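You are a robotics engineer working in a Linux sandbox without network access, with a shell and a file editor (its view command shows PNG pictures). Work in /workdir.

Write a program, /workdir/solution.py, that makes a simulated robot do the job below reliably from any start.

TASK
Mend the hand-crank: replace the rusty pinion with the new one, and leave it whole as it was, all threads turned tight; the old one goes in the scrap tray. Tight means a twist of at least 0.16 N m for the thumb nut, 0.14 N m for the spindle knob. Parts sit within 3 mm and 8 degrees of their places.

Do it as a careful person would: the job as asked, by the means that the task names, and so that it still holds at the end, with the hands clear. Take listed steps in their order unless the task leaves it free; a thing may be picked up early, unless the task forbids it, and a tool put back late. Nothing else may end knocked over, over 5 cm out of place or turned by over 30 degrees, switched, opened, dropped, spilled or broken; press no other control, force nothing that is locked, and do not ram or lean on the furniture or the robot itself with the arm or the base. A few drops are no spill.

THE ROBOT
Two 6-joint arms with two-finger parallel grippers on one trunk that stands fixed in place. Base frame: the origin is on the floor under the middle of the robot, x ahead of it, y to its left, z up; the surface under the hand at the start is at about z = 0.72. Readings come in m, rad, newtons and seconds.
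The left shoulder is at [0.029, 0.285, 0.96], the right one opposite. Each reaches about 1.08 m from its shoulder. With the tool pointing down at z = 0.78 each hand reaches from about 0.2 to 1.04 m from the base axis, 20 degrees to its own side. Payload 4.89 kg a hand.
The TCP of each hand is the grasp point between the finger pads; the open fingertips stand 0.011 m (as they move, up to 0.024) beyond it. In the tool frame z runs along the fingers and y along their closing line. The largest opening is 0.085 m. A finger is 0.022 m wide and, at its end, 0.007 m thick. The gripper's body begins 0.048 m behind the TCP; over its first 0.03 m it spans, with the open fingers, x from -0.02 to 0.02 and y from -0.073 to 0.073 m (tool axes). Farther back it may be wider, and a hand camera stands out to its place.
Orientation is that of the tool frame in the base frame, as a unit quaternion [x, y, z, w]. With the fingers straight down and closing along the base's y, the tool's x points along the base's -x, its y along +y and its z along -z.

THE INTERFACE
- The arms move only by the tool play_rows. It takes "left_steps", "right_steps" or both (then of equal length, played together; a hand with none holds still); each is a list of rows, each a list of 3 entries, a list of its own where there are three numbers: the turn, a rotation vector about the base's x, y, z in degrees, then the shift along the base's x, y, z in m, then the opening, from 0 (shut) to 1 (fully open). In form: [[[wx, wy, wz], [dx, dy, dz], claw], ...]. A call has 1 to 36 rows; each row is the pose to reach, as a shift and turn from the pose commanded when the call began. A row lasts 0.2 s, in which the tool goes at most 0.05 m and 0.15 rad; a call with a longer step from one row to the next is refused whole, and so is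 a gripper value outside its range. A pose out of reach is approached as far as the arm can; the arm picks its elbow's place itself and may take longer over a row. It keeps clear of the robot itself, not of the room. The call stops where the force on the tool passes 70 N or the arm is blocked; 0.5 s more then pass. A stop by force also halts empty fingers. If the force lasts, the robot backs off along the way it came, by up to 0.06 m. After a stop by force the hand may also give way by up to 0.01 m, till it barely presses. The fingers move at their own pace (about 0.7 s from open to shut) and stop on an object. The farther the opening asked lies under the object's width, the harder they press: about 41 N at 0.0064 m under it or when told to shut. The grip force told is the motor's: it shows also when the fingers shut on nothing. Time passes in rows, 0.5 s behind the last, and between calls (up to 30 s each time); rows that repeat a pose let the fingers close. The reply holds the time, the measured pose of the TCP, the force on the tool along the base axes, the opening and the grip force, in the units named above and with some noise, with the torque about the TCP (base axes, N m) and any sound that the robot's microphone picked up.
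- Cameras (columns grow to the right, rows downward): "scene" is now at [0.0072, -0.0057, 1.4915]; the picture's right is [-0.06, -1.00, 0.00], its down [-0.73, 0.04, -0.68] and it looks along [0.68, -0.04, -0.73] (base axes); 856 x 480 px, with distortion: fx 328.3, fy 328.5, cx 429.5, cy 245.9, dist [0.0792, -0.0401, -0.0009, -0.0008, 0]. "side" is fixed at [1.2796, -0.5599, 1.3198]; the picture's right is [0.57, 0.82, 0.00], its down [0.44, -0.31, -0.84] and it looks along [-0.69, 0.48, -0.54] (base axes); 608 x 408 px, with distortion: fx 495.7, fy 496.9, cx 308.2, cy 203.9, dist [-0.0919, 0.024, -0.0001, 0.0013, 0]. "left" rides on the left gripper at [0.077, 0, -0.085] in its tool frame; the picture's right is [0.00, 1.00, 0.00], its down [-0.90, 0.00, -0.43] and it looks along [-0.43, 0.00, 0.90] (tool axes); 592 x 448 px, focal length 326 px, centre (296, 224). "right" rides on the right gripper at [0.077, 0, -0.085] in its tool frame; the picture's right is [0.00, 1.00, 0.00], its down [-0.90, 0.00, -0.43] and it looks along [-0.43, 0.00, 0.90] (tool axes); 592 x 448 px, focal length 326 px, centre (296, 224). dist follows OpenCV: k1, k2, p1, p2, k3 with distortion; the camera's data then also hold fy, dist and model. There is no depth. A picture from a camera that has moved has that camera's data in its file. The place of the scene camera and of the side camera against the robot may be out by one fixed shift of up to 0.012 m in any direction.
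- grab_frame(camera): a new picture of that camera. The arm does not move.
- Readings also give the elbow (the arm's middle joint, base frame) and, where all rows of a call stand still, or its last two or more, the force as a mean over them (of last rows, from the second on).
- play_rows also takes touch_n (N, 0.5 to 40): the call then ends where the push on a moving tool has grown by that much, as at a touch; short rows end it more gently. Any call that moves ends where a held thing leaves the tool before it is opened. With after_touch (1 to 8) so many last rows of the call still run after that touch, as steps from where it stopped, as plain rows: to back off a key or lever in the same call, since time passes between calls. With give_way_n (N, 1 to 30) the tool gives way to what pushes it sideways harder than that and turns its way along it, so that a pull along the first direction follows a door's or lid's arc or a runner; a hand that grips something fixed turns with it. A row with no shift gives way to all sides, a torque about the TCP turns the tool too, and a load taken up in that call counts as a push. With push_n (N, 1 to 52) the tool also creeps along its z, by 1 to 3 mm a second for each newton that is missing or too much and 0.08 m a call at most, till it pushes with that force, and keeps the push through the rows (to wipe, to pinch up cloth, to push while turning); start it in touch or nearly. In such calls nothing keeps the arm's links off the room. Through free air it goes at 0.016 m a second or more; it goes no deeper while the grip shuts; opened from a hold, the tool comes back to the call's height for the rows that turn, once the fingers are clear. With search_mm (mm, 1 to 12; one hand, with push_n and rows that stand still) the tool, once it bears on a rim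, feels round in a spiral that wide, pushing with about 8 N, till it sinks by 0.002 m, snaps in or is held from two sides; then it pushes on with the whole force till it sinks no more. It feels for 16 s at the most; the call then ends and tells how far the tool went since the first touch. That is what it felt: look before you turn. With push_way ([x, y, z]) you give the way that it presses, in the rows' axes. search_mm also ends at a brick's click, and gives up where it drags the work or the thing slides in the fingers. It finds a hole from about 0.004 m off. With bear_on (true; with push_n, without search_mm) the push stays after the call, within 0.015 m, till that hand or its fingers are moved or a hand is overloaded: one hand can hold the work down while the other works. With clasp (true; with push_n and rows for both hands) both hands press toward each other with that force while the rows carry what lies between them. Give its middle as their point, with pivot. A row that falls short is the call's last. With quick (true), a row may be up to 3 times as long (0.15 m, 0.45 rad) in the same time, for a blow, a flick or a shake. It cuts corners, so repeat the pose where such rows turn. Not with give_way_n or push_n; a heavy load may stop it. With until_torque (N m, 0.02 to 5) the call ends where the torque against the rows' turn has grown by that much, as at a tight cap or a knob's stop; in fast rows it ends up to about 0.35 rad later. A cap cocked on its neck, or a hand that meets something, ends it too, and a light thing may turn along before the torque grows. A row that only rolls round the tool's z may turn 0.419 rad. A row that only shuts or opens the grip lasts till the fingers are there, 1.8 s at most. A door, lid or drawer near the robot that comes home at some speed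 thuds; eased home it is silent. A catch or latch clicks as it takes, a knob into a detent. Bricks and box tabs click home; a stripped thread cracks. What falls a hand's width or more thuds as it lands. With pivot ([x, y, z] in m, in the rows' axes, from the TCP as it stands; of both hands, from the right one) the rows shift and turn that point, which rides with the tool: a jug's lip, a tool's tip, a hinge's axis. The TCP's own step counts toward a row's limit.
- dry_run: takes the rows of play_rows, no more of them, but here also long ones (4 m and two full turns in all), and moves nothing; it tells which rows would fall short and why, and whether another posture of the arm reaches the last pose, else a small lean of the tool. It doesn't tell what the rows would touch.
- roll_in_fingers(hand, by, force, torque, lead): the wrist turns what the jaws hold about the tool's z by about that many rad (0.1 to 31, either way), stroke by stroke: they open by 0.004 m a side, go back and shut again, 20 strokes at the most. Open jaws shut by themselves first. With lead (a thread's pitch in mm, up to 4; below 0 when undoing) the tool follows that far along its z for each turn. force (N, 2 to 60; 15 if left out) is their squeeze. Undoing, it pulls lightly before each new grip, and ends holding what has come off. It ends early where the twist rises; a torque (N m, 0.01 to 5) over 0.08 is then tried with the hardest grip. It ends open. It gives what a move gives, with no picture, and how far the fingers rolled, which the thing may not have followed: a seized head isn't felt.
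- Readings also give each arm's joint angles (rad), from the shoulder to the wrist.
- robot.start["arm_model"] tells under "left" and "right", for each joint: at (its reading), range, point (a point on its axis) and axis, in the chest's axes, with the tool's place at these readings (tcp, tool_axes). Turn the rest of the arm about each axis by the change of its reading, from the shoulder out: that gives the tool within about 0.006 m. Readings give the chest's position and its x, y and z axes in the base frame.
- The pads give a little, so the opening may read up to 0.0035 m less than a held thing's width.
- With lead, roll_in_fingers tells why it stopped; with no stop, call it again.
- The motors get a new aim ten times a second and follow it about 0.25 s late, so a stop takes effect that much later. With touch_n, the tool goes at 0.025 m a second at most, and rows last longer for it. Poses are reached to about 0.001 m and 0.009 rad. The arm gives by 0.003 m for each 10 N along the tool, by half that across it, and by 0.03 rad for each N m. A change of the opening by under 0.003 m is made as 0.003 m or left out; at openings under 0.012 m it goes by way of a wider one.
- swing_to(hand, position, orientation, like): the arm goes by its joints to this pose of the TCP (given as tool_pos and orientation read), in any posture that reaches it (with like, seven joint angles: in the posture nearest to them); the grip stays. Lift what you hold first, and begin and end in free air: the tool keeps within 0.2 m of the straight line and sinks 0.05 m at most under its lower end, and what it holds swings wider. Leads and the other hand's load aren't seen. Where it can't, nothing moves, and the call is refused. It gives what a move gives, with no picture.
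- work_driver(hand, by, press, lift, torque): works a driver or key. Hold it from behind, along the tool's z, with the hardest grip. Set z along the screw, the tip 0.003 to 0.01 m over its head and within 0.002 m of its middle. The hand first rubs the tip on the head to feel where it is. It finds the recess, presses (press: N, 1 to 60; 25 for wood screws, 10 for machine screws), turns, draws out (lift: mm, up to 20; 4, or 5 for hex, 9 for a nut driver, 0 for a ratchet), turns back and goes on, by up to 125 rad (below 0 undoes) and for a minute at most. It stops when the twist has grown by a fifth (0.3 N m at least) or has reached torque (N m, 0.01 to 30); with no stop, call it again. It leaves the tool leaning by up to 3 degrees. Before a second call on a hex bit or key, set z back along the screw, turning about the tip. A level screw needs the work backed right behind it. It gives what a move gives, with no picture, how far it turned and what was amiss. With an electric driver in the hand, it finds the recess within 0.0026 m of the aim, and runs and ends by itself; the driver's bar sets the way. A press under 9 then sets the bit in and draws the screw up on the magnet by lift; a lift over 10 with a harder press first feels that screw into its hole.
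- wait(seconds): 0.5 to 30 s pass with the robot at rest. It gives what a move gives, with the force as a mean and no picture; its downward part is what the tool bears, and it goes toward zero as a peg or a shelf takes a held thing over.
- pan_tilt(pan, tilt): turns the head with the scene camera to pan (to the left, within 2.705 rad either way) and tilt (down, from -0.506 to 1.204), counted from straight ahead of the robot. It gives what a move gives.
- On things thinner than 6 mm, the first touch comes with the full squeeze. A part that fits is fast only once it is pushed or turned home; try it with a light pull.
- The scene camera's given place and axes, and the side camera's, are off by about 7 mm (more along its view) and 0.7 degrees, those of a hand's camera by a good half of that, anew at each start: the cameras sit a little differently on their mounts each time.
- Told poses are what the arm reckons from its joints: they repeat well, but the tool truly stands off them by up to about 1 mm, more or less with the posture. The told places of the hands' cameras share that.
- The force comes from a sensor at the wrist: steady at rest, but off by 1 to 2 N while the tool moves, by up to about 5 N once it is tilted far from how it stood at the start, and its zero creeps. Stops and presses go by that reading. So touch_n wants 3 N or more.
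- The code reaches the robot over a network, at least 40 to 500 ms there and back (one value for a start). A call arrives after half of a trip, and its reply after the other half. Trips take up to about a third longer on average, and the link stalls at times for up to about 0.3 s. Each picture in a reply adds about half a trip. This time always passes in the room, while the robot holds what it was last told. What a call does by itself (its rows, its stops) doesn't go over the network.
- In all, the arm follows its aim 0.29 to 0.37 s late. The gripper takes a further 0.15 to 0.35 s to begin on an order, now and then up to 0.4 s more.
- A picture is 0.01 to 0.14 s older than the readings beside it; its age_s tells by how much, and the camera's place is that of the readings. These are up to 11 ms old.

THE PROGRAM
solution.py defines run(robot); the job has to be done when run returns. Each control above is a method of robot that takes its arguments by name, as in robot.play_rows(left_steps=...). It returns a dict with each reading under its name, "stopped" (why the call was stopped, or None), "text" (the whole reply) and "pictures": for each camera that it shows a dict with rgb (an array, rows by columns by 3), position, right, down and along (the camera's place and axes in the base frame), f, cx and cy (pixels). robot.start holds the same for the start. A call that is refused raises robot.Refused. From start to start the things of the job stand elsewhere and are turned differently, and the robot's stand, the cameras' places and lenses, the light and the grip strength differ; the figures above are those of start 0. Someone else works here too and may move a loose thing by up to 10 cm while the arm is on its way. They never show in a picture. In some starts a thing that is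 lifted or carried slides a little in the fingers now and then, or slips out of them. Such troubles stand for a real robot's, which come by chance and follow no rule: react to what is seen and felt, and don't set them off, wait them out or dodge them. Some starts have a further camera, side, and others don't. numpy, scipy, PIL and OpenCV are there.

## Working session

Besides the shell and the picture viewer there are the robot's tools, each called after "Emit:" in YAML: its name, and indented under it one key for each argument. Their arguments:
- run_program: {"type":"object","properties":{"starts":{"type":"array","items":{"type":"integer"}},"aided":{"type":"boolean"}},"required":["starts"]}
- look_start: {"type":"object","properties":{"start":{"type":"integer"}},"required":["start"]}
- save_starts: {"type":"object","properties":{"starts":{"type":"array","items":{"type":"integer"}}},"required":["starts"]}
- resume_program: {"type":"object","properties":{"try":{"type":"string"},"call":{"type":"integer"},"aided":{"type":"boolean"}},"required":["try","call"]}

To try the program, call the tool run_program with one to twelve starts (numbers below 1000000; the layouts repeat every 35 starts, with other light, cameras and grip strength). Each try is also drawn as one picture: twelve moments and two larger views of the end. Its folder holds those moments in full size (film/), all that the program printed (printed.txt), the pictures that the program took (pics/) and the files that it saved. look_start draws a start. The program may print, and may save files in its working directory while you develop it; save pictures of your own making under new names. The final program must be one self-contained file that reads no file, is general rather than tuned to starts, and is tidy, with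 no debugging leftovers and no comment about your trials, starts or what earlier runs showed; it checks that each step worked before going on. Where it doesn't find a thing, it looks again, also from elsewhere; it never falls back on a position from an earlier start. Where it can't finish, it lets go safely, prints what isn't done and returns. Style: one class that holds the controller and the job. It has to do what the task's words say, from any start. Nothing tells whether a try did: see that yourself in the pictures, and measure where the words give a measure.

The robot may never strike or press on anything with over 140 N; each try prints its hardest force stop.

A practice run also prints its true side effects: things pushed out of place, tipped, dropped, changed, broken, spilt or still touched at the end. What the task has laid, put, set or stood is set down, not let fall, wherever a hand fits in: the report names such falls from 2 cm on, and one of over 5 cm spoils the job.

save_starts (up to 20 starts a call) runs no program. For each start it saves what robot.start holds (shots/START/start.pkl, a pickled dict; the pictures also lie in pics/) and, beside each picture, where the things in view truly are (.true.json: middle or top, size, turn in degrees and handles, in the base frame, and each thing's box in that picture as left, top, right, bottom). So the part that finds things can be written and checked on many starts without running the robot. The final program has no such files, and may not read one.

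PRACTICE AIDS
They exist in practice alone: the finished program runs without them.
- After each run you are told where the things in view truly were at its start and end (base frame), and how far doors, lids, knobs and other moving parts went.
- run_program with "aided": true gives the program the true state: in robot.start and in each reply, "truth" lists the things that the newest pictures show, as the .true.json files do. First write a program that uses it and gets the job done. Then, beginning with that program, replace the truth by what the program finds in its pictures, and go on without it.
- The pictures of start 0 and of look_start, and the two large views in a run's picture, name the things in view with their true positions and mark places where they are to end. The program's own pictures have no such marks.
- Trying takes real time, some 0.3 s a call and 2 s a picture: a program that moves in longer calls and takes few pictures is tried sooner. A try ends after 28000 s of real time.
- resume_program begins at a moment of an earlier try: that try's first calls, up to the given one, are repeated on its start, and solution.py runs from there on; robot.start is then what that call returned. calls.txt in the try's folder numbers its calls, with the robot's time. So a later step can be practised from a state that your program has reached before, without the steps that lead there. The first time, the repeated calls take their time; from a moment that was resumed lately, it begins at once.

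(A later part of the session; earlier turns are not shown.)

View /workdir/m0.png

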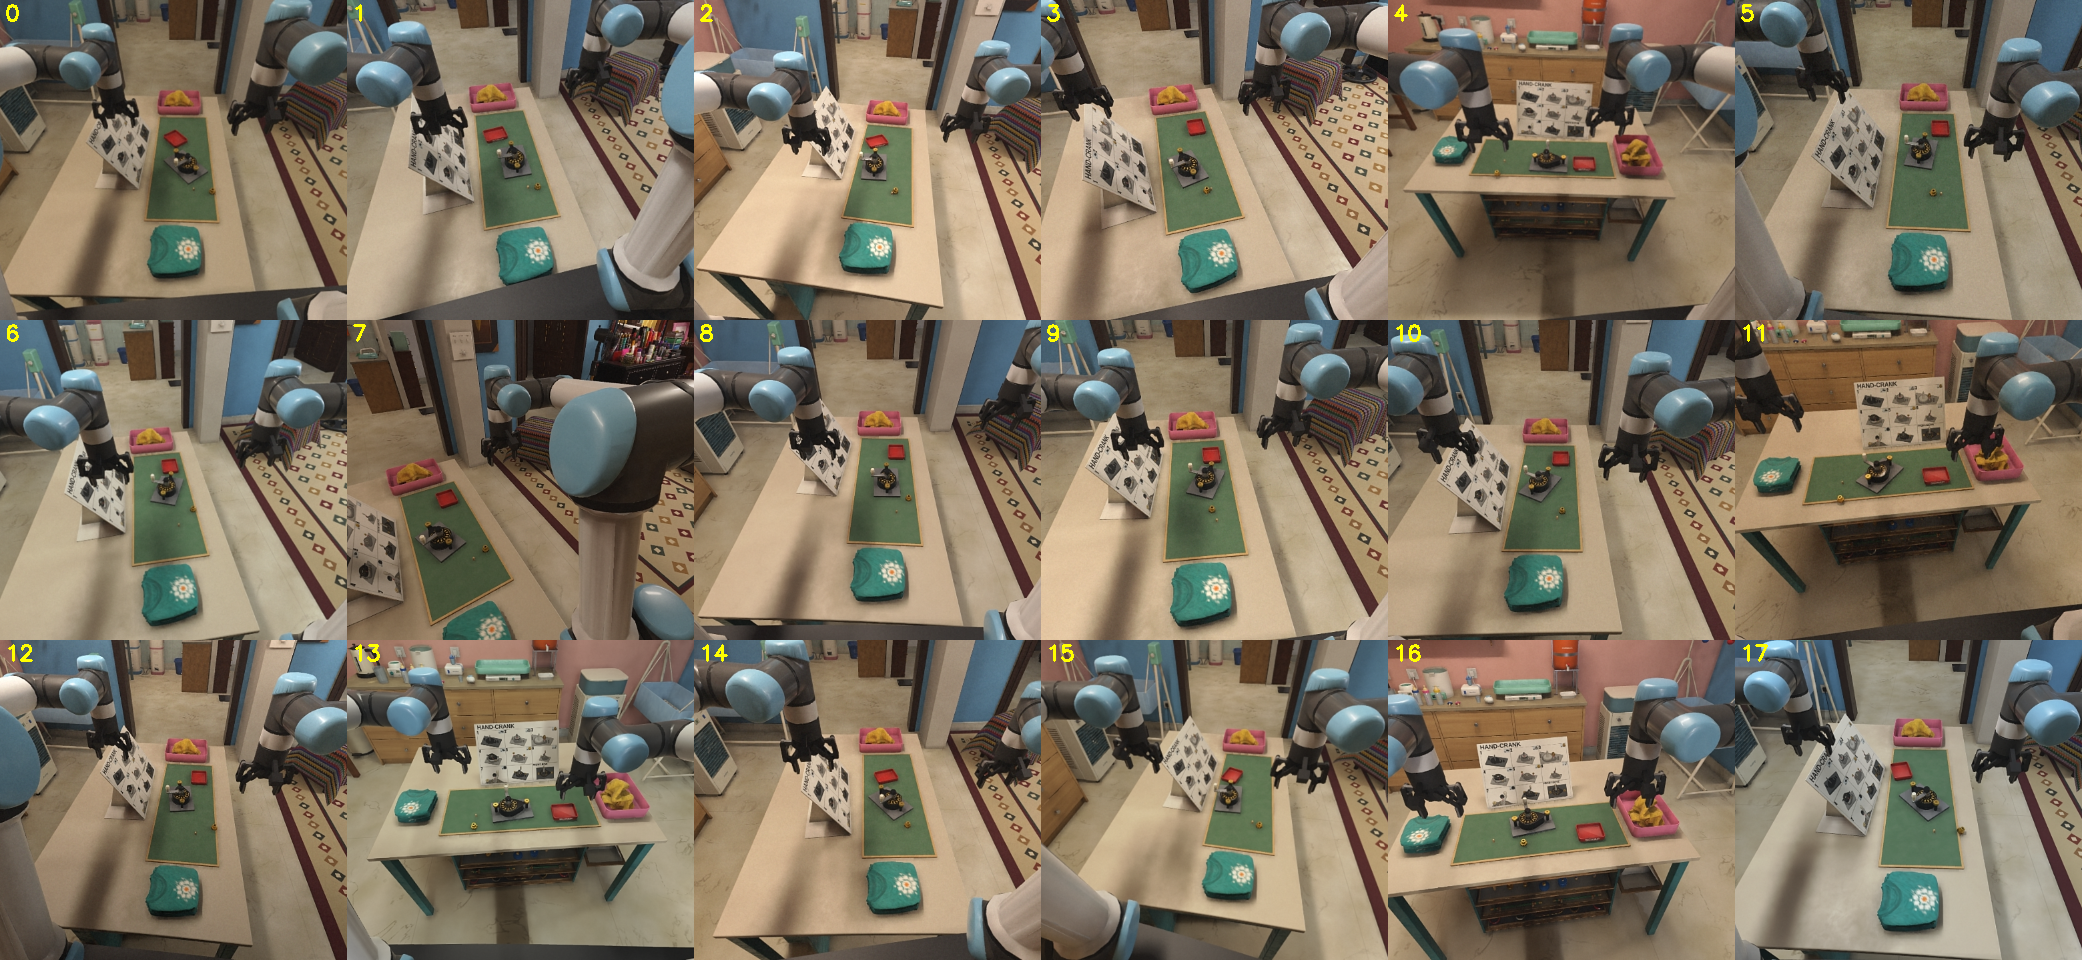

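```bash
cd /workdir; python3 - <<'E'
import cv2,numpy as np
ims=[]
for s in range(0,12):
    im=cv2.imread(f'/workdir/shots/{s}/pics/000_side.png')
    im=cv2.resize(im,(500,336))
    cv2.putText(im,str(s),(5,20),0,0.7,(0,255,255),2)
    ims.append(im)
cv2.imwrite(f'/workdir/m0.png',np.vstack([np.hstack(ims[i*4:i*4+4]) for i in range(3)]))
E
python3 - <<'E'
import json,glob
for s in (1,4,10,12):
  for f in sorted(glob.glob(f'/workdir/shots/{s}/pics/*.true.json')):
    print(f,[ (t['name'],list(t.keys())) for t in json.load(open(f))['things'] if 'size' not in t or 'centre' not in t])
E
```

```text
/workdir/shots/1/pics/000_left.true.json [('scrap tray', ['name', 'top', 'size', 'yaw'])]
/workdir/shots/1/pics/000_right.true.json [('scrap tray', ['name', 'top', 'size', 'yaw'])]
/workdir/shots/1/pics/000_scene.true.json [('scrap tray', ['name', 'top', 'size', 'yaw'])]
/workdir/shots/1/pics/000_side.true.json [('scrap tray', ['name', 'top', 'size', 'yaw'])]
/workdir/shots/4/pics/000_left.true.json [('scrap tray', ['name', 'top', 'size', 'yaw'])]
/workdir/shots/4/pics/000_right.true.json [('scrap tray', ['name', 'top', 'size', 'yaw'])]
/workdir/shots/4/pics/000_scene.true.json [('scrap tray', ['name', 'top', 'size', 'yaw'])]
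/workdir/shots/4/pics/000_side.true.json [('scrap tray', ['name', 'top', 'size', 'yaw'])]
/workdir/shots/10/pics/000_left.true.json [('scrap tray', ['name', 'top', 'size', 'yaw'])]
/workdir/shots/10/pics/000_right.true.json [('scrap tray', ['name', 'top', 'size', 'yaw'])]
/workdir/shots/10/pics/000_scene.true.json [('scrap tray', ['name', 'top', 'size', 'yaw'])]
/workdir/shots/10/pics/000_side.true.json [('scrap tray', ['name', 'top', 'size', 'yaw'])]
/workdir/shots/12/pics/000_left.true.json [('scrap tray', ['name', 'top', 'size', 'yaw'])]
/workdir/shots/12/pics/000_right.true.json [('scrap tray', ['name', 'top', 'size', 'yaw'])]
/workdir/shots/12/pics/000_scene.true.json [('scrap tray', ['name', 'top', 'size', 'yaw'])]
/workdir/shots/12/pics/000_side.true.json [('scrap tray', ['name', 'top', 'size', 'yaw'])]
```

View /workdir/m0.png

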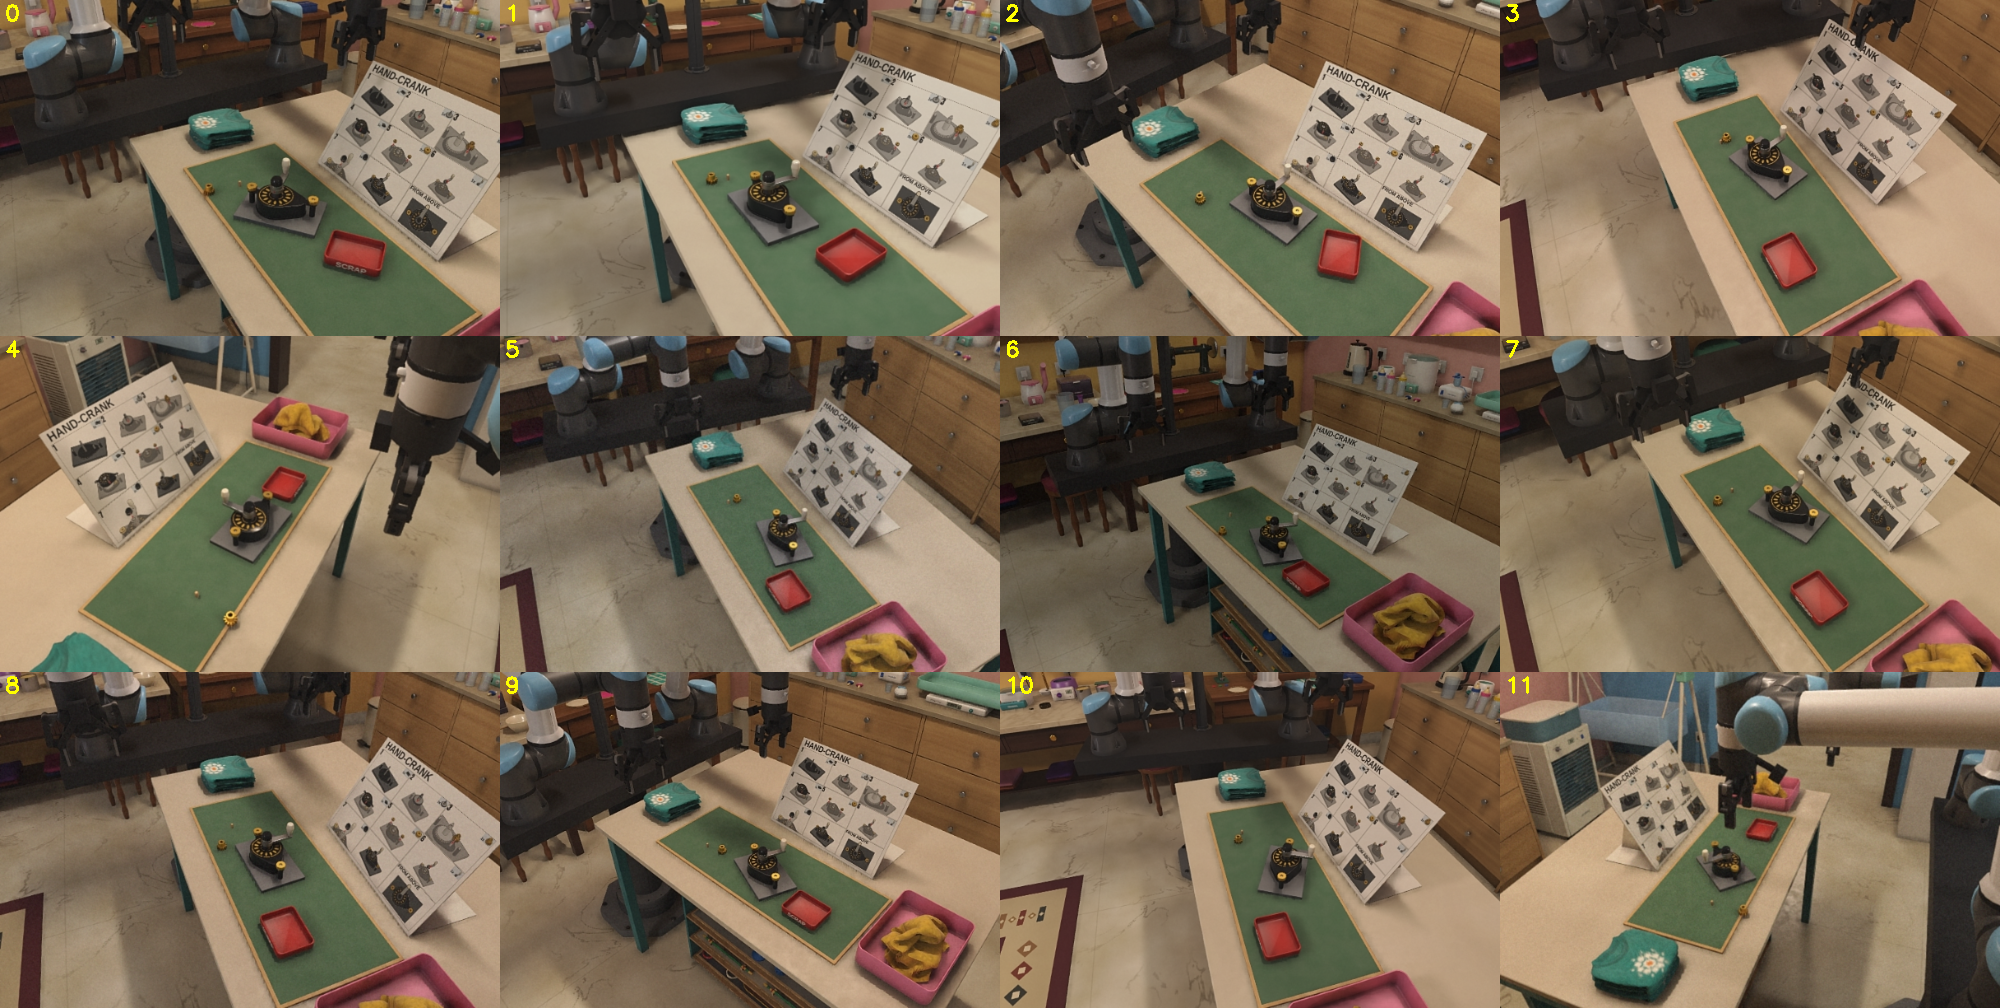

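```bash
cd /workdir; cat > solution.py <<'E'
import numpy as np, cv2, json
from scipy.spatial.transform import Rotation as Rot
R0=np.diag([-1.,1,-1])
def down(yaw): return Rot.from_euler('z',yaw,degrees=True).as_matrix()@R0
def run(robot):
    st=robot.start
    S={'r':st}
    print(st.keys())
    print(json.dumps(st['truth']))
    def pose(h): return np.array(S['r'][h+'_tool_pos']),Rot.from_quat(S['r'][h+'_orientation']).as_matrix()
    def move(h,p,R,claw=1.0):
        p0,Ra=pose(h)
        rv=Rot.from_matrix(R@Ra.T).as_rotvec(); d=np.array(p)-p0
        n=int(max(np.linalg.norm(d)/0.045,np.linalg.norm(rv)/0.14))+1
        rows=[[list(np.degrees(rv)*k/n),list(d*k/n),claw] for k in range(1,n+1)]
        S['r']=robot.play_rows(**{h+'_steps':rows})
        print(S['r']['text'], list(S['r']['pictures']))
    def shot(c):
        r=robot.grab_frame(camera=c); return r
    CAM=np.array([0.077,0,-0.085])
    def look(h,campos,yaw,pitch):
        R=Rot.from_euler('z',yaw,degrees=True).as_matrix()@Rot.from_euler('y',-pitch,degrees=True).as_matrix()@R0
        move(h,np.array(campos)-R@CAM,R)
        return shot(h)
    move('left',[0.45,0.4,1.1],down(0))
    r=look('right',[0.80,-0.12,1.06],83,25)
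    print(r.keys(), r['text'])
    look('right',[0.70,-0.03,1.04],83,25)
    look('right',[0.82,-0.04,1.04],83,25)
    look('right',[0.94,-0.06,1.04],83,25)
    look('right',[0.93,-0.08,0.94],83,25)
    look('right',[0.80,-0.04,0.98],83,15)
    look('right',[0.68,-0.03,0.97],83,15)
    look('right',[0.63,-0.10,1.05],0,0)
    look('right',[0.63,-0.10,0.95],0,0)
    look('right',[0.71,-0.10,0.96],34,-25)
    look('right',[0.71,-0.20,0.95],100,0)
    look('right',[0.78,-0.23,0.88],124,30)
    look('right',[0.65,-0.23,1.0],34,0)
    look('right',[0.48,-0.20,0.88],0,0)
    look('right',[0.44,-0.20,0.83],0,30)
    look('right',[0.50,-0.15,0.92],0,0)
E
```

```text
(no output)
```

Emit:
run_program:
  starts: [0]
  aided: true

```text
start 0: the program ran to its end; ended at 40 s after 33 calls; force stops 0; side effects: none; picture: runs/003_start0/film.png
truly, at the start (base frame, m): crank back plate middle [0.71, -0.102, 0.769], turned 34.0 degrees; large gear middle [0.699, -0.109, 0.772], turned 34.0 degrees; new pinion middle [0.551, -0.199, 0.738], turned 106.0 degrees; gear cover middle [0.71, -0.102, 0.758], turned 34.0 degrees; crank arm middle [0.682, -0.084, 0.807], turned 34.0 degrees; thumb nut middle [0.651, -0.141, 0.778], turned 34.0 degrees; thumb nut middle [0.769, -0.062, 0.778], turned 34.0 degrees; spindle knob middle [0.699, -0.109, 0.809], turned 34.0 degrees; scrap tray top [0.906, -0.069, 0.731], turned 33.0 degrees; crank leaflet middle [0.814, 0.183, 0.853], turned -7.0 degrees; green felt board middle [0.773, -0.094, 0.73], turned -6.0 degrees; scrap tray middle [0.906, -0.069, 0.738], turned 33.0 degrees; teal pile middle [0.31, -0.023, 0.77], turned -6.0 degrees
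truly, at the end (base frame, m): crank back plate middle [0.71, -0.102, 0.769], turned 34.0 degrees; large gear middle [0.699, -0.109, 0.772], turned 34.0 degrees; new pinion middle [0.551, -0.199, 0.738], turned 106.0 degrees; gear cover middle [0.71, -0.102, 0.758], turned 34.0 degrees; crank arm middle [0.682, -0.084, 0.807], turned 34.0 degrees; thumb nut middle [0.651, -0.141, 0.778], turned 34.0 degrees; thumb nut middle [0.769, -0.062, 0.778], turned 34.0 degrees; spindle knob middle [0.699, -0.109, 0.809], turned 34.0 degrees; scrap tray top [0.906, -0.069, 0.731], turned 33.0 degrees; green felt board middle [0.773, -0.094, 0.73], turned -6.0 degrees; teal pile middle [0.31, -0.023, 0.77], turned -6.0 degrees; folded baby t-shirt middle [0.312, -0.016, 0.75], turned -5.0 degrees; folded baby t-shirt middle [0.31, -0.02, 0.73], turned -7.0 degrees; scrap tray middle [0.906, -0.069, 0.738], turned 33.0 degrees; crank leaflet middle [0.814, 0.183, 0.853], turned -7.0 degrees
ock: 35.7
left_tool_pos: [0.4501, 0.3997, 1.0995]
left_orientation: [-0.001, 1.0, 0.0, 0.001]
left_contact_force: [0.1, 0.4, 0.0]
left_torque: [-0.04, -0.02, 0.03]
left_finger_gap: 0.085
left_grasp_force: 0.1
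left_joint angles: [-0.298, -0.298, 0.0, 1.932, 1.635, 1.571, -0.297]
left_elbow: [-0.057, 0.377, 1.3661]
right_tool_pos: [0.5566, -0.2003, 0.7951]
right_orientation: [-0.001, 1.0, 0.001, 0.001]
right_contact_force: [0.2, 0.6, -0.2]
right_torque: [-0.08, 0.02, 0.01]
right_finger_gap: 0.085
right_grasp_force: 0.1
right_joint angles: [0.166, 0.442, 0.0, 2.03, 2.475, 1.569, 0.166]
right_elbow: [0.238, -0.383, 1.344]
right joints allow a turn about the tool's z of: [2.793, -3.142]
chest position: [-0.0, -0.0002, 0.9601]
chest axes: [[1.0, -0.0001, 0.0], [0.0001, 1.0, 0.0], [0.0, 0.0, 1.0]]
head pan, tilt: [-0.061, 0.82] []
clock: 37.6
left_tool_pos: [0.4502, 0.3996, 1.0995]
left_orientation: [-0.001, 1.0, 0.0, 0.001]
left_contact_force: [0.2, 0.0, 0.2]
left_torque: [0.02, 0.0, 0.02]
left_finger_gap: 0.085
left_grasp_force: 0.0
left_joint angles: [-0.298, -0.298, 0.0, 1.932, 1.635, 1.571, -0.297]
left_elbow: [-0.057, 0.377, 1.3661]
right_tool_pos: [0.549, -0.1994, 0.7946]
right_orientation: [-0.003, 0.966, -0.002, 0.257]
right_contact_force: [0.9, 1.3, 1.0]
right_torque: [-0.19, 0.17, -0.09]
right_finger_gap: 0.085
right_grasp_force: 0.0
right_joint angles: [0.222, 0.508, 0.0, 2.337, 3.355, 1.682, 0.188]
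right_elbow: [0.2601, -0.3679, 1.331]
right joints allow a turn about the tool's z of: [2.793, -3.142]
chest position: [-0.0, -0.0002, 0.9601]
chest axes: [[1.0, 0.0, -0.0001], [0.0, 1.0, 0.0], [0.0001, 0.0, 1.0]]
head pan, tilt: [-0.061, 0.82] []
clock: 39.5
left_tool_pos: [0.4501, 0.3997, 1.0995]
left_orientation: [-0.001, 1.0, 0.0, 0.001]
left_contact_force: [0.4, 0.0, -0.1]
left_torque: [0.02, 0.02, 0.02]
left_finger_gap: 0.085
left_grasp_force: 0.1
left_joint angles: [-0.298, -0.298, 0.0, 1.932, 1.635, 1.571, -0.297]
left_elbow: [-0.057, 0.377, 1.3661]
right_tool_pos: [0.5777, -0.1499, 0.8355]
right_orientation: [0.002, 1.0, 0.001, 0.0]
right_contact_force: [0.4, 0.1, -0.8]
right_torque: [-0.02, 0.03, 0.0]
right_finger_gap: 0.085
right_grasp_force: 0.0
right_joint angles: [0.25, 0.44, 0.0, 1.88, 2.32, 1.569, 0.251]
right_elbow: [0.234, -0.369, 1.3441]
right joints allow a turn about the tool's z of: [2.793, -3.316]
chest position: [-0.0, -0.0002, 0.9601]
chest axes: [[1.0, 0.0, 0.0], [0.0, 1.0, 0.0], [0.0, 0.0, 1.0]]
head pan, tilt: [-0.061, 0.82] []
```

```bash
cd /workdir; ls runs/003_start0 runs/003_start0/pics; head -c 5000 runs/003_start0/printed.txt; cat runs/003_start0/calls.txt | head -10 | cut -c1-300
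cat > mont.py <<'E'
import cv2,numpy as np,sys,os
def mont(files,out,cols=3,scale=1.0,crop=None):
    ims=[]
    for f in files:
        im=cv2.imread(f) if isinstance(f,str) else f
        if crop: im=im[crop[1]:crop[3],crop[0]:crop[2]]
        im=cv2.resize(im,None,fx=scale,fy=scale,interpolation=cv2.INTER_CUBIC if scale>1 else cv2.INTER_AREA)
        if isinstance(f,str): cv2.putText(im,os.path.basename(f)[:-4],(5,16),0,0.5,(0,255,255),1)
        ims.append(im)
    h=max(i.shape[0] for i in ims); w=max(i.shape[1] for i in ims)
    rows=(len(ims)+cols-1)//cols
    M=np.zeros((rows*h,cols*w,3),np.uint8)
    for k,im in enumerate(ims):
        M[k//cols*h:k//cols*h+im.shape[0],k%cols*w:k%cols*w+im.shape[1]]=im
    cv2.imwrite(out,M)
if __name__=='__main__':
    mont(sys.argv[4:],sys.argv[1],int(sys.argv[2]),float(sys.argv[3]))
E
```

```text
runs/003_start0:
calls.txt
film
film.png
pics
printed.txt
solution.py

runs/003_start0/pics:
000_left.json
000_left.png
000_right.json
000_right.png
000_scene.json
000_scene.png
000_side.json
000_side.png
004_right.json
004_right.png
006_right.json
006_right.png
008_right.json
008_right.png
011_right.json
011_right.png
013_right.json
013_right.png
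015_right.json
015_right.png
018_right.json
018_right.png
020_right.json
020_right.png
023_right.json
023_right.png
025_right.json
025_right.png
028_right.json
028_right.png
030_right.json
030_right.png
033_right.json
033_right.png
035_right.json
035_right.png
037_right.json
037_right.png
040_right.json
040_right.png
dict_keys(['stopped', 'text', 'clock', 'left_tool_pos', 'left_orientation', 'left_contact_force', 'left_torque', 'left_finger_gap', 'left_grasp_force', 'left_joint angles', 'left_elbow', 'right_tool_pos', 'right_orientation', 'right_contact_force', 'right_torque', 'right_finger_gap', 'right_grasp_force', 'right_joint angles', 'right_elbow', 'chest position', 'chest axes', 'head pan, tilt', 'truth', 'pictures', 'arm_model'])
[{"name": "crank back plate", "centre": [0.71, -0.102, 0.769], "size": [0.186, 0.12, 0.084], "yaw": 34.0, "tilt": 0, "foot_top_z": [0.727, 0.811]}, {"name": "large gear", "centre": [0.699, -0.109, 0.772], "size": [0.075, 0.075, 0.058], "yaw": 34.0, "tilt": 0, "foot_top_z": [0.743, 0.801]}, {"name": "new pinion", "centre": [0.551, -0.199, 0.738], "size": [0.027, 0.027, 0.023], "yaw": 106.0, "tilt": 0, "foot_top_z": [0.727, 0.75]}, {"name": "gear cover", "centre": [0.71, -0.102, 0.758], "size": [0.162, 0.088, 0.029], "yaw": 34.0, "tilt": 0, "foot_top_z": [0.743, 0.772]}, {"name": "crank arm", "centre": [0.682, -0.084, 0.807], "size": [0.031, 0.09, 0.044], "yaw": 34.0, "tilt": 1, "foot_top_z": [0.784, 0.83]}, {"name": "thumb nut", "centre": [0.651, -0.141, 0.778], "size": [0.024, 0.024, 0.012], "yaw": 34.0, "tilt": 0, "foot_top_z": [0.772, 0.784]}, {"name": "thumb nut", "centre": [0.769, -0.062, 0.778], "size": [0.024, 0.024, 0.012], "yaw": 34.0, "tilt": 0, "foot_top_z": [0.772, 0.784]}, {"name": "spindle knob", "centre": [0.699, -0.109, 0.809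], "size": [0.028, 0.028, 0.015], "yaw": 34.0, "tilt": 0, "foot_top_z": [0.802, 0.817]}, {"name": "scrap tray", "top": [0.906, -0.069, 0.731], "size": [0.1, 0.075], "yaw": 33.0}, {"name": "crank leaflet", "centre": [0.814, 0.183, 0.853], "size": [0.42, 0.193, 0.265], "yaw": -7.0, "tilt": 0, "foot_top_z": [0.72, 0.985]}, {"name": "green felt board", "centre": [0.773, -0.094, 0.73], "size": [0.7, 0.29, 0.021], "yaw": -6.0, "tilt": 0, "foot_top_z": [0.72, 0.741]}, {"name": "scrap tray", "centre": [0.906, -0.069, 0.738], "size": [0.11, 0.085, 0.022], "yaw": 33.0, "tilt": 0, "foot_top_z": [0.727, 0.749]}, {"name": "teal pile", "centre": [0.31, -0.023, 0.77], "size": [0.163, 0.178, 0.02], "yaw": -6.0, "tilt": 0, "foot_top_z": [0.76, 0.78]}]
clock: 2.4
left_tool_pos: [0.45, 0.3996, 1.0991]
left_orientation: [-0.001, 1.0, -0.002, 0.002]
left_contact_force: [-0.1, -0.2, 0.1]
left_torque: [0.01, -0.05, 0.01]
left_finger_gap: 0.085
left_grasp_force: 0.2
left_joint angles: [-0.3, -0.3, 0.0, 1.936, 1.639, 1.567, -0.3]
left_elbow: [-0.058, 0.3762, 1.3658]
right_tool_pos: [0.4978, -0.2578, 1.0942]
right_orientation: [0.0, 1.0, 0.0, 0.0]
right_contact_force: [0.1, 0.7, -0.4]
right_torque: [-0.09, 0.01, -0.01]
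right_finger_gap: 0.085
right_grasp_force: 0.1
right_joint angles: [0.063, -0.099, 0.0, 1.789, 1.689, 1.571, 0.065]
right_elbow: [0.0179, -0.416, 1.3829]
left joints allow a turn about the tool's z of: [2.618, -3.316]
chest position: [0.0001, -0.0001, 0.9601]
chest axes: [[1.0, 0.0001, -0.0001], [-0.0001, 1.0, -0.0001], [0.0001, 0.0001, 1.0]]
head pan, tilt: [-0.061, 0.82] []
clock: 6.3
left_tool_pos: [0.4504, 0.3995, 1.0994]
left_orientation: [-0.001, 1.0, 0.0, 0.001]
left_contact_force: [-1.1, 0.4, 0.1]
left_torque: [-0.07, -0.16, 0.01]
left_finger_gap: 0.085
left_grasp_force: 0.1
left_joint angles: [-0.298, -0.297, 0.0, 1.932, 1.635, 1.571, -0.297]
left_elbow: [-0.057, 0.377, 1.3661]
right_tool_pos: [0.8122, -0.0166, 1.0165]
right_orientation: [-0.645, 0.733, 0.144, 0.163]
right_contact_force: [-0.1, -0.2, 0.9]
right_torque: [-0.05, -0.01, -0.03]
right_finger_gap: 0.085
right_grasp_force: 0.0
right_joint angles: [0.218, 0.78, 0.0, 0.897, 1.834, 1.161, -1.192]
right_elbow: [0.35, -0.3478, 1.262]
right joints allow a turn about the tool's z of: [4.189, -1.745]
chest position: [-0.0, -0.0002, 0.9601]
chest axes: [[1.0, 0.0, 0.0], [0.0, 1.0, 0.0], [0.0, 0.0, 1.0]]
head pan, tilt: [-0.061, 0.82] []
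dict_keys(['stopped', 'text', 'taken', 'truth', 'pictures']) taken
clock: 9.0
left_tool_pos: [0.4502, 0.3996, 1.0995]
left_orientation: [-0.001, 1.0, 0.0, 0.001]
left_contact_force: [-0.3, 0.6, 0.4]
left_torque: [-0.08, -0.06, 0.01]
left_finger_gap: 0.085
left_grasp_force: 0.0
left_joint angles: [-0.298, -0.298, 0.0, 1.932, 1.635, 1.571, -0.297]
left_elbow: [-0.057, 0.377, 1.3661]
right_tool_pos: [0.7136, 0.0764, 0.9946]
right_orientation: [-0.648, 0.73, 0.145, 0.161]
right_contact_force: [0.6, -1.0, 0.9]
right_torque: [0.09, 0.07, 0.04]
right_finger_gap: 0.085
right_grasp_force: 0.0
right_joint angles: [0.372, 0.672, 0.0, 1.157, 2.046, 1.187, -1.037]
right_elbow: [0.3039, -0.3168, 1.2931]
right joints allow a turn about the tool's z of: [4.014, -1.92]
chest position: [-0.0, -0.0002, 0.9601]
chest axes: [[1.0, 0.0, 0.0], [0.0, 1.0, 0.0], [0.0, 0.0, 1.0]]
head pan, tilt: [-0.061, 0.82] []
clock: 10.7
left_tool_pos: [0.4501, 0.3997, 1.0996]
left_orientation: [-0.001, 1.0, 0.0, 0.001]
left_contact_force: [0.0, -0.1, 0.1]
left_torque: [-0.01, -0.01, -0.01]
left_finger_gap: 01 2.4 s play_rows
2 6.3 s play_rows
3 6.5 s grab_frame
4 9.0 s play_rows
5 9.2 s grab_frame
6 10.7 s play_rows
7 10.9 s grab_frame
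8 12.4 s play_rows
9 12.6 s grab_frame
10 13.7 s play_rows
```

```bash
cd /workdir; P=runs/003_start0/pics; python3 mont.py m0.png 2 1.6 $P/004_right.png $P/006_right.png $P/008_right.png $P/011_right.png; python3 mont.py m1.png 2 1.6 $P/013_right.png $P/015_right.png $P/018_right.png $P/020_right.png;  python3 mont.py m2.png 2 1.6 $P/023_right.png $P/025_right.png $P/028_right.png $P/030_right.png; python3 mont.py m3.png 2 1.6 $P/033_right.png $P/035_right.png $P/037_right.png $P/040_right.png
```

```text
(no output)
```

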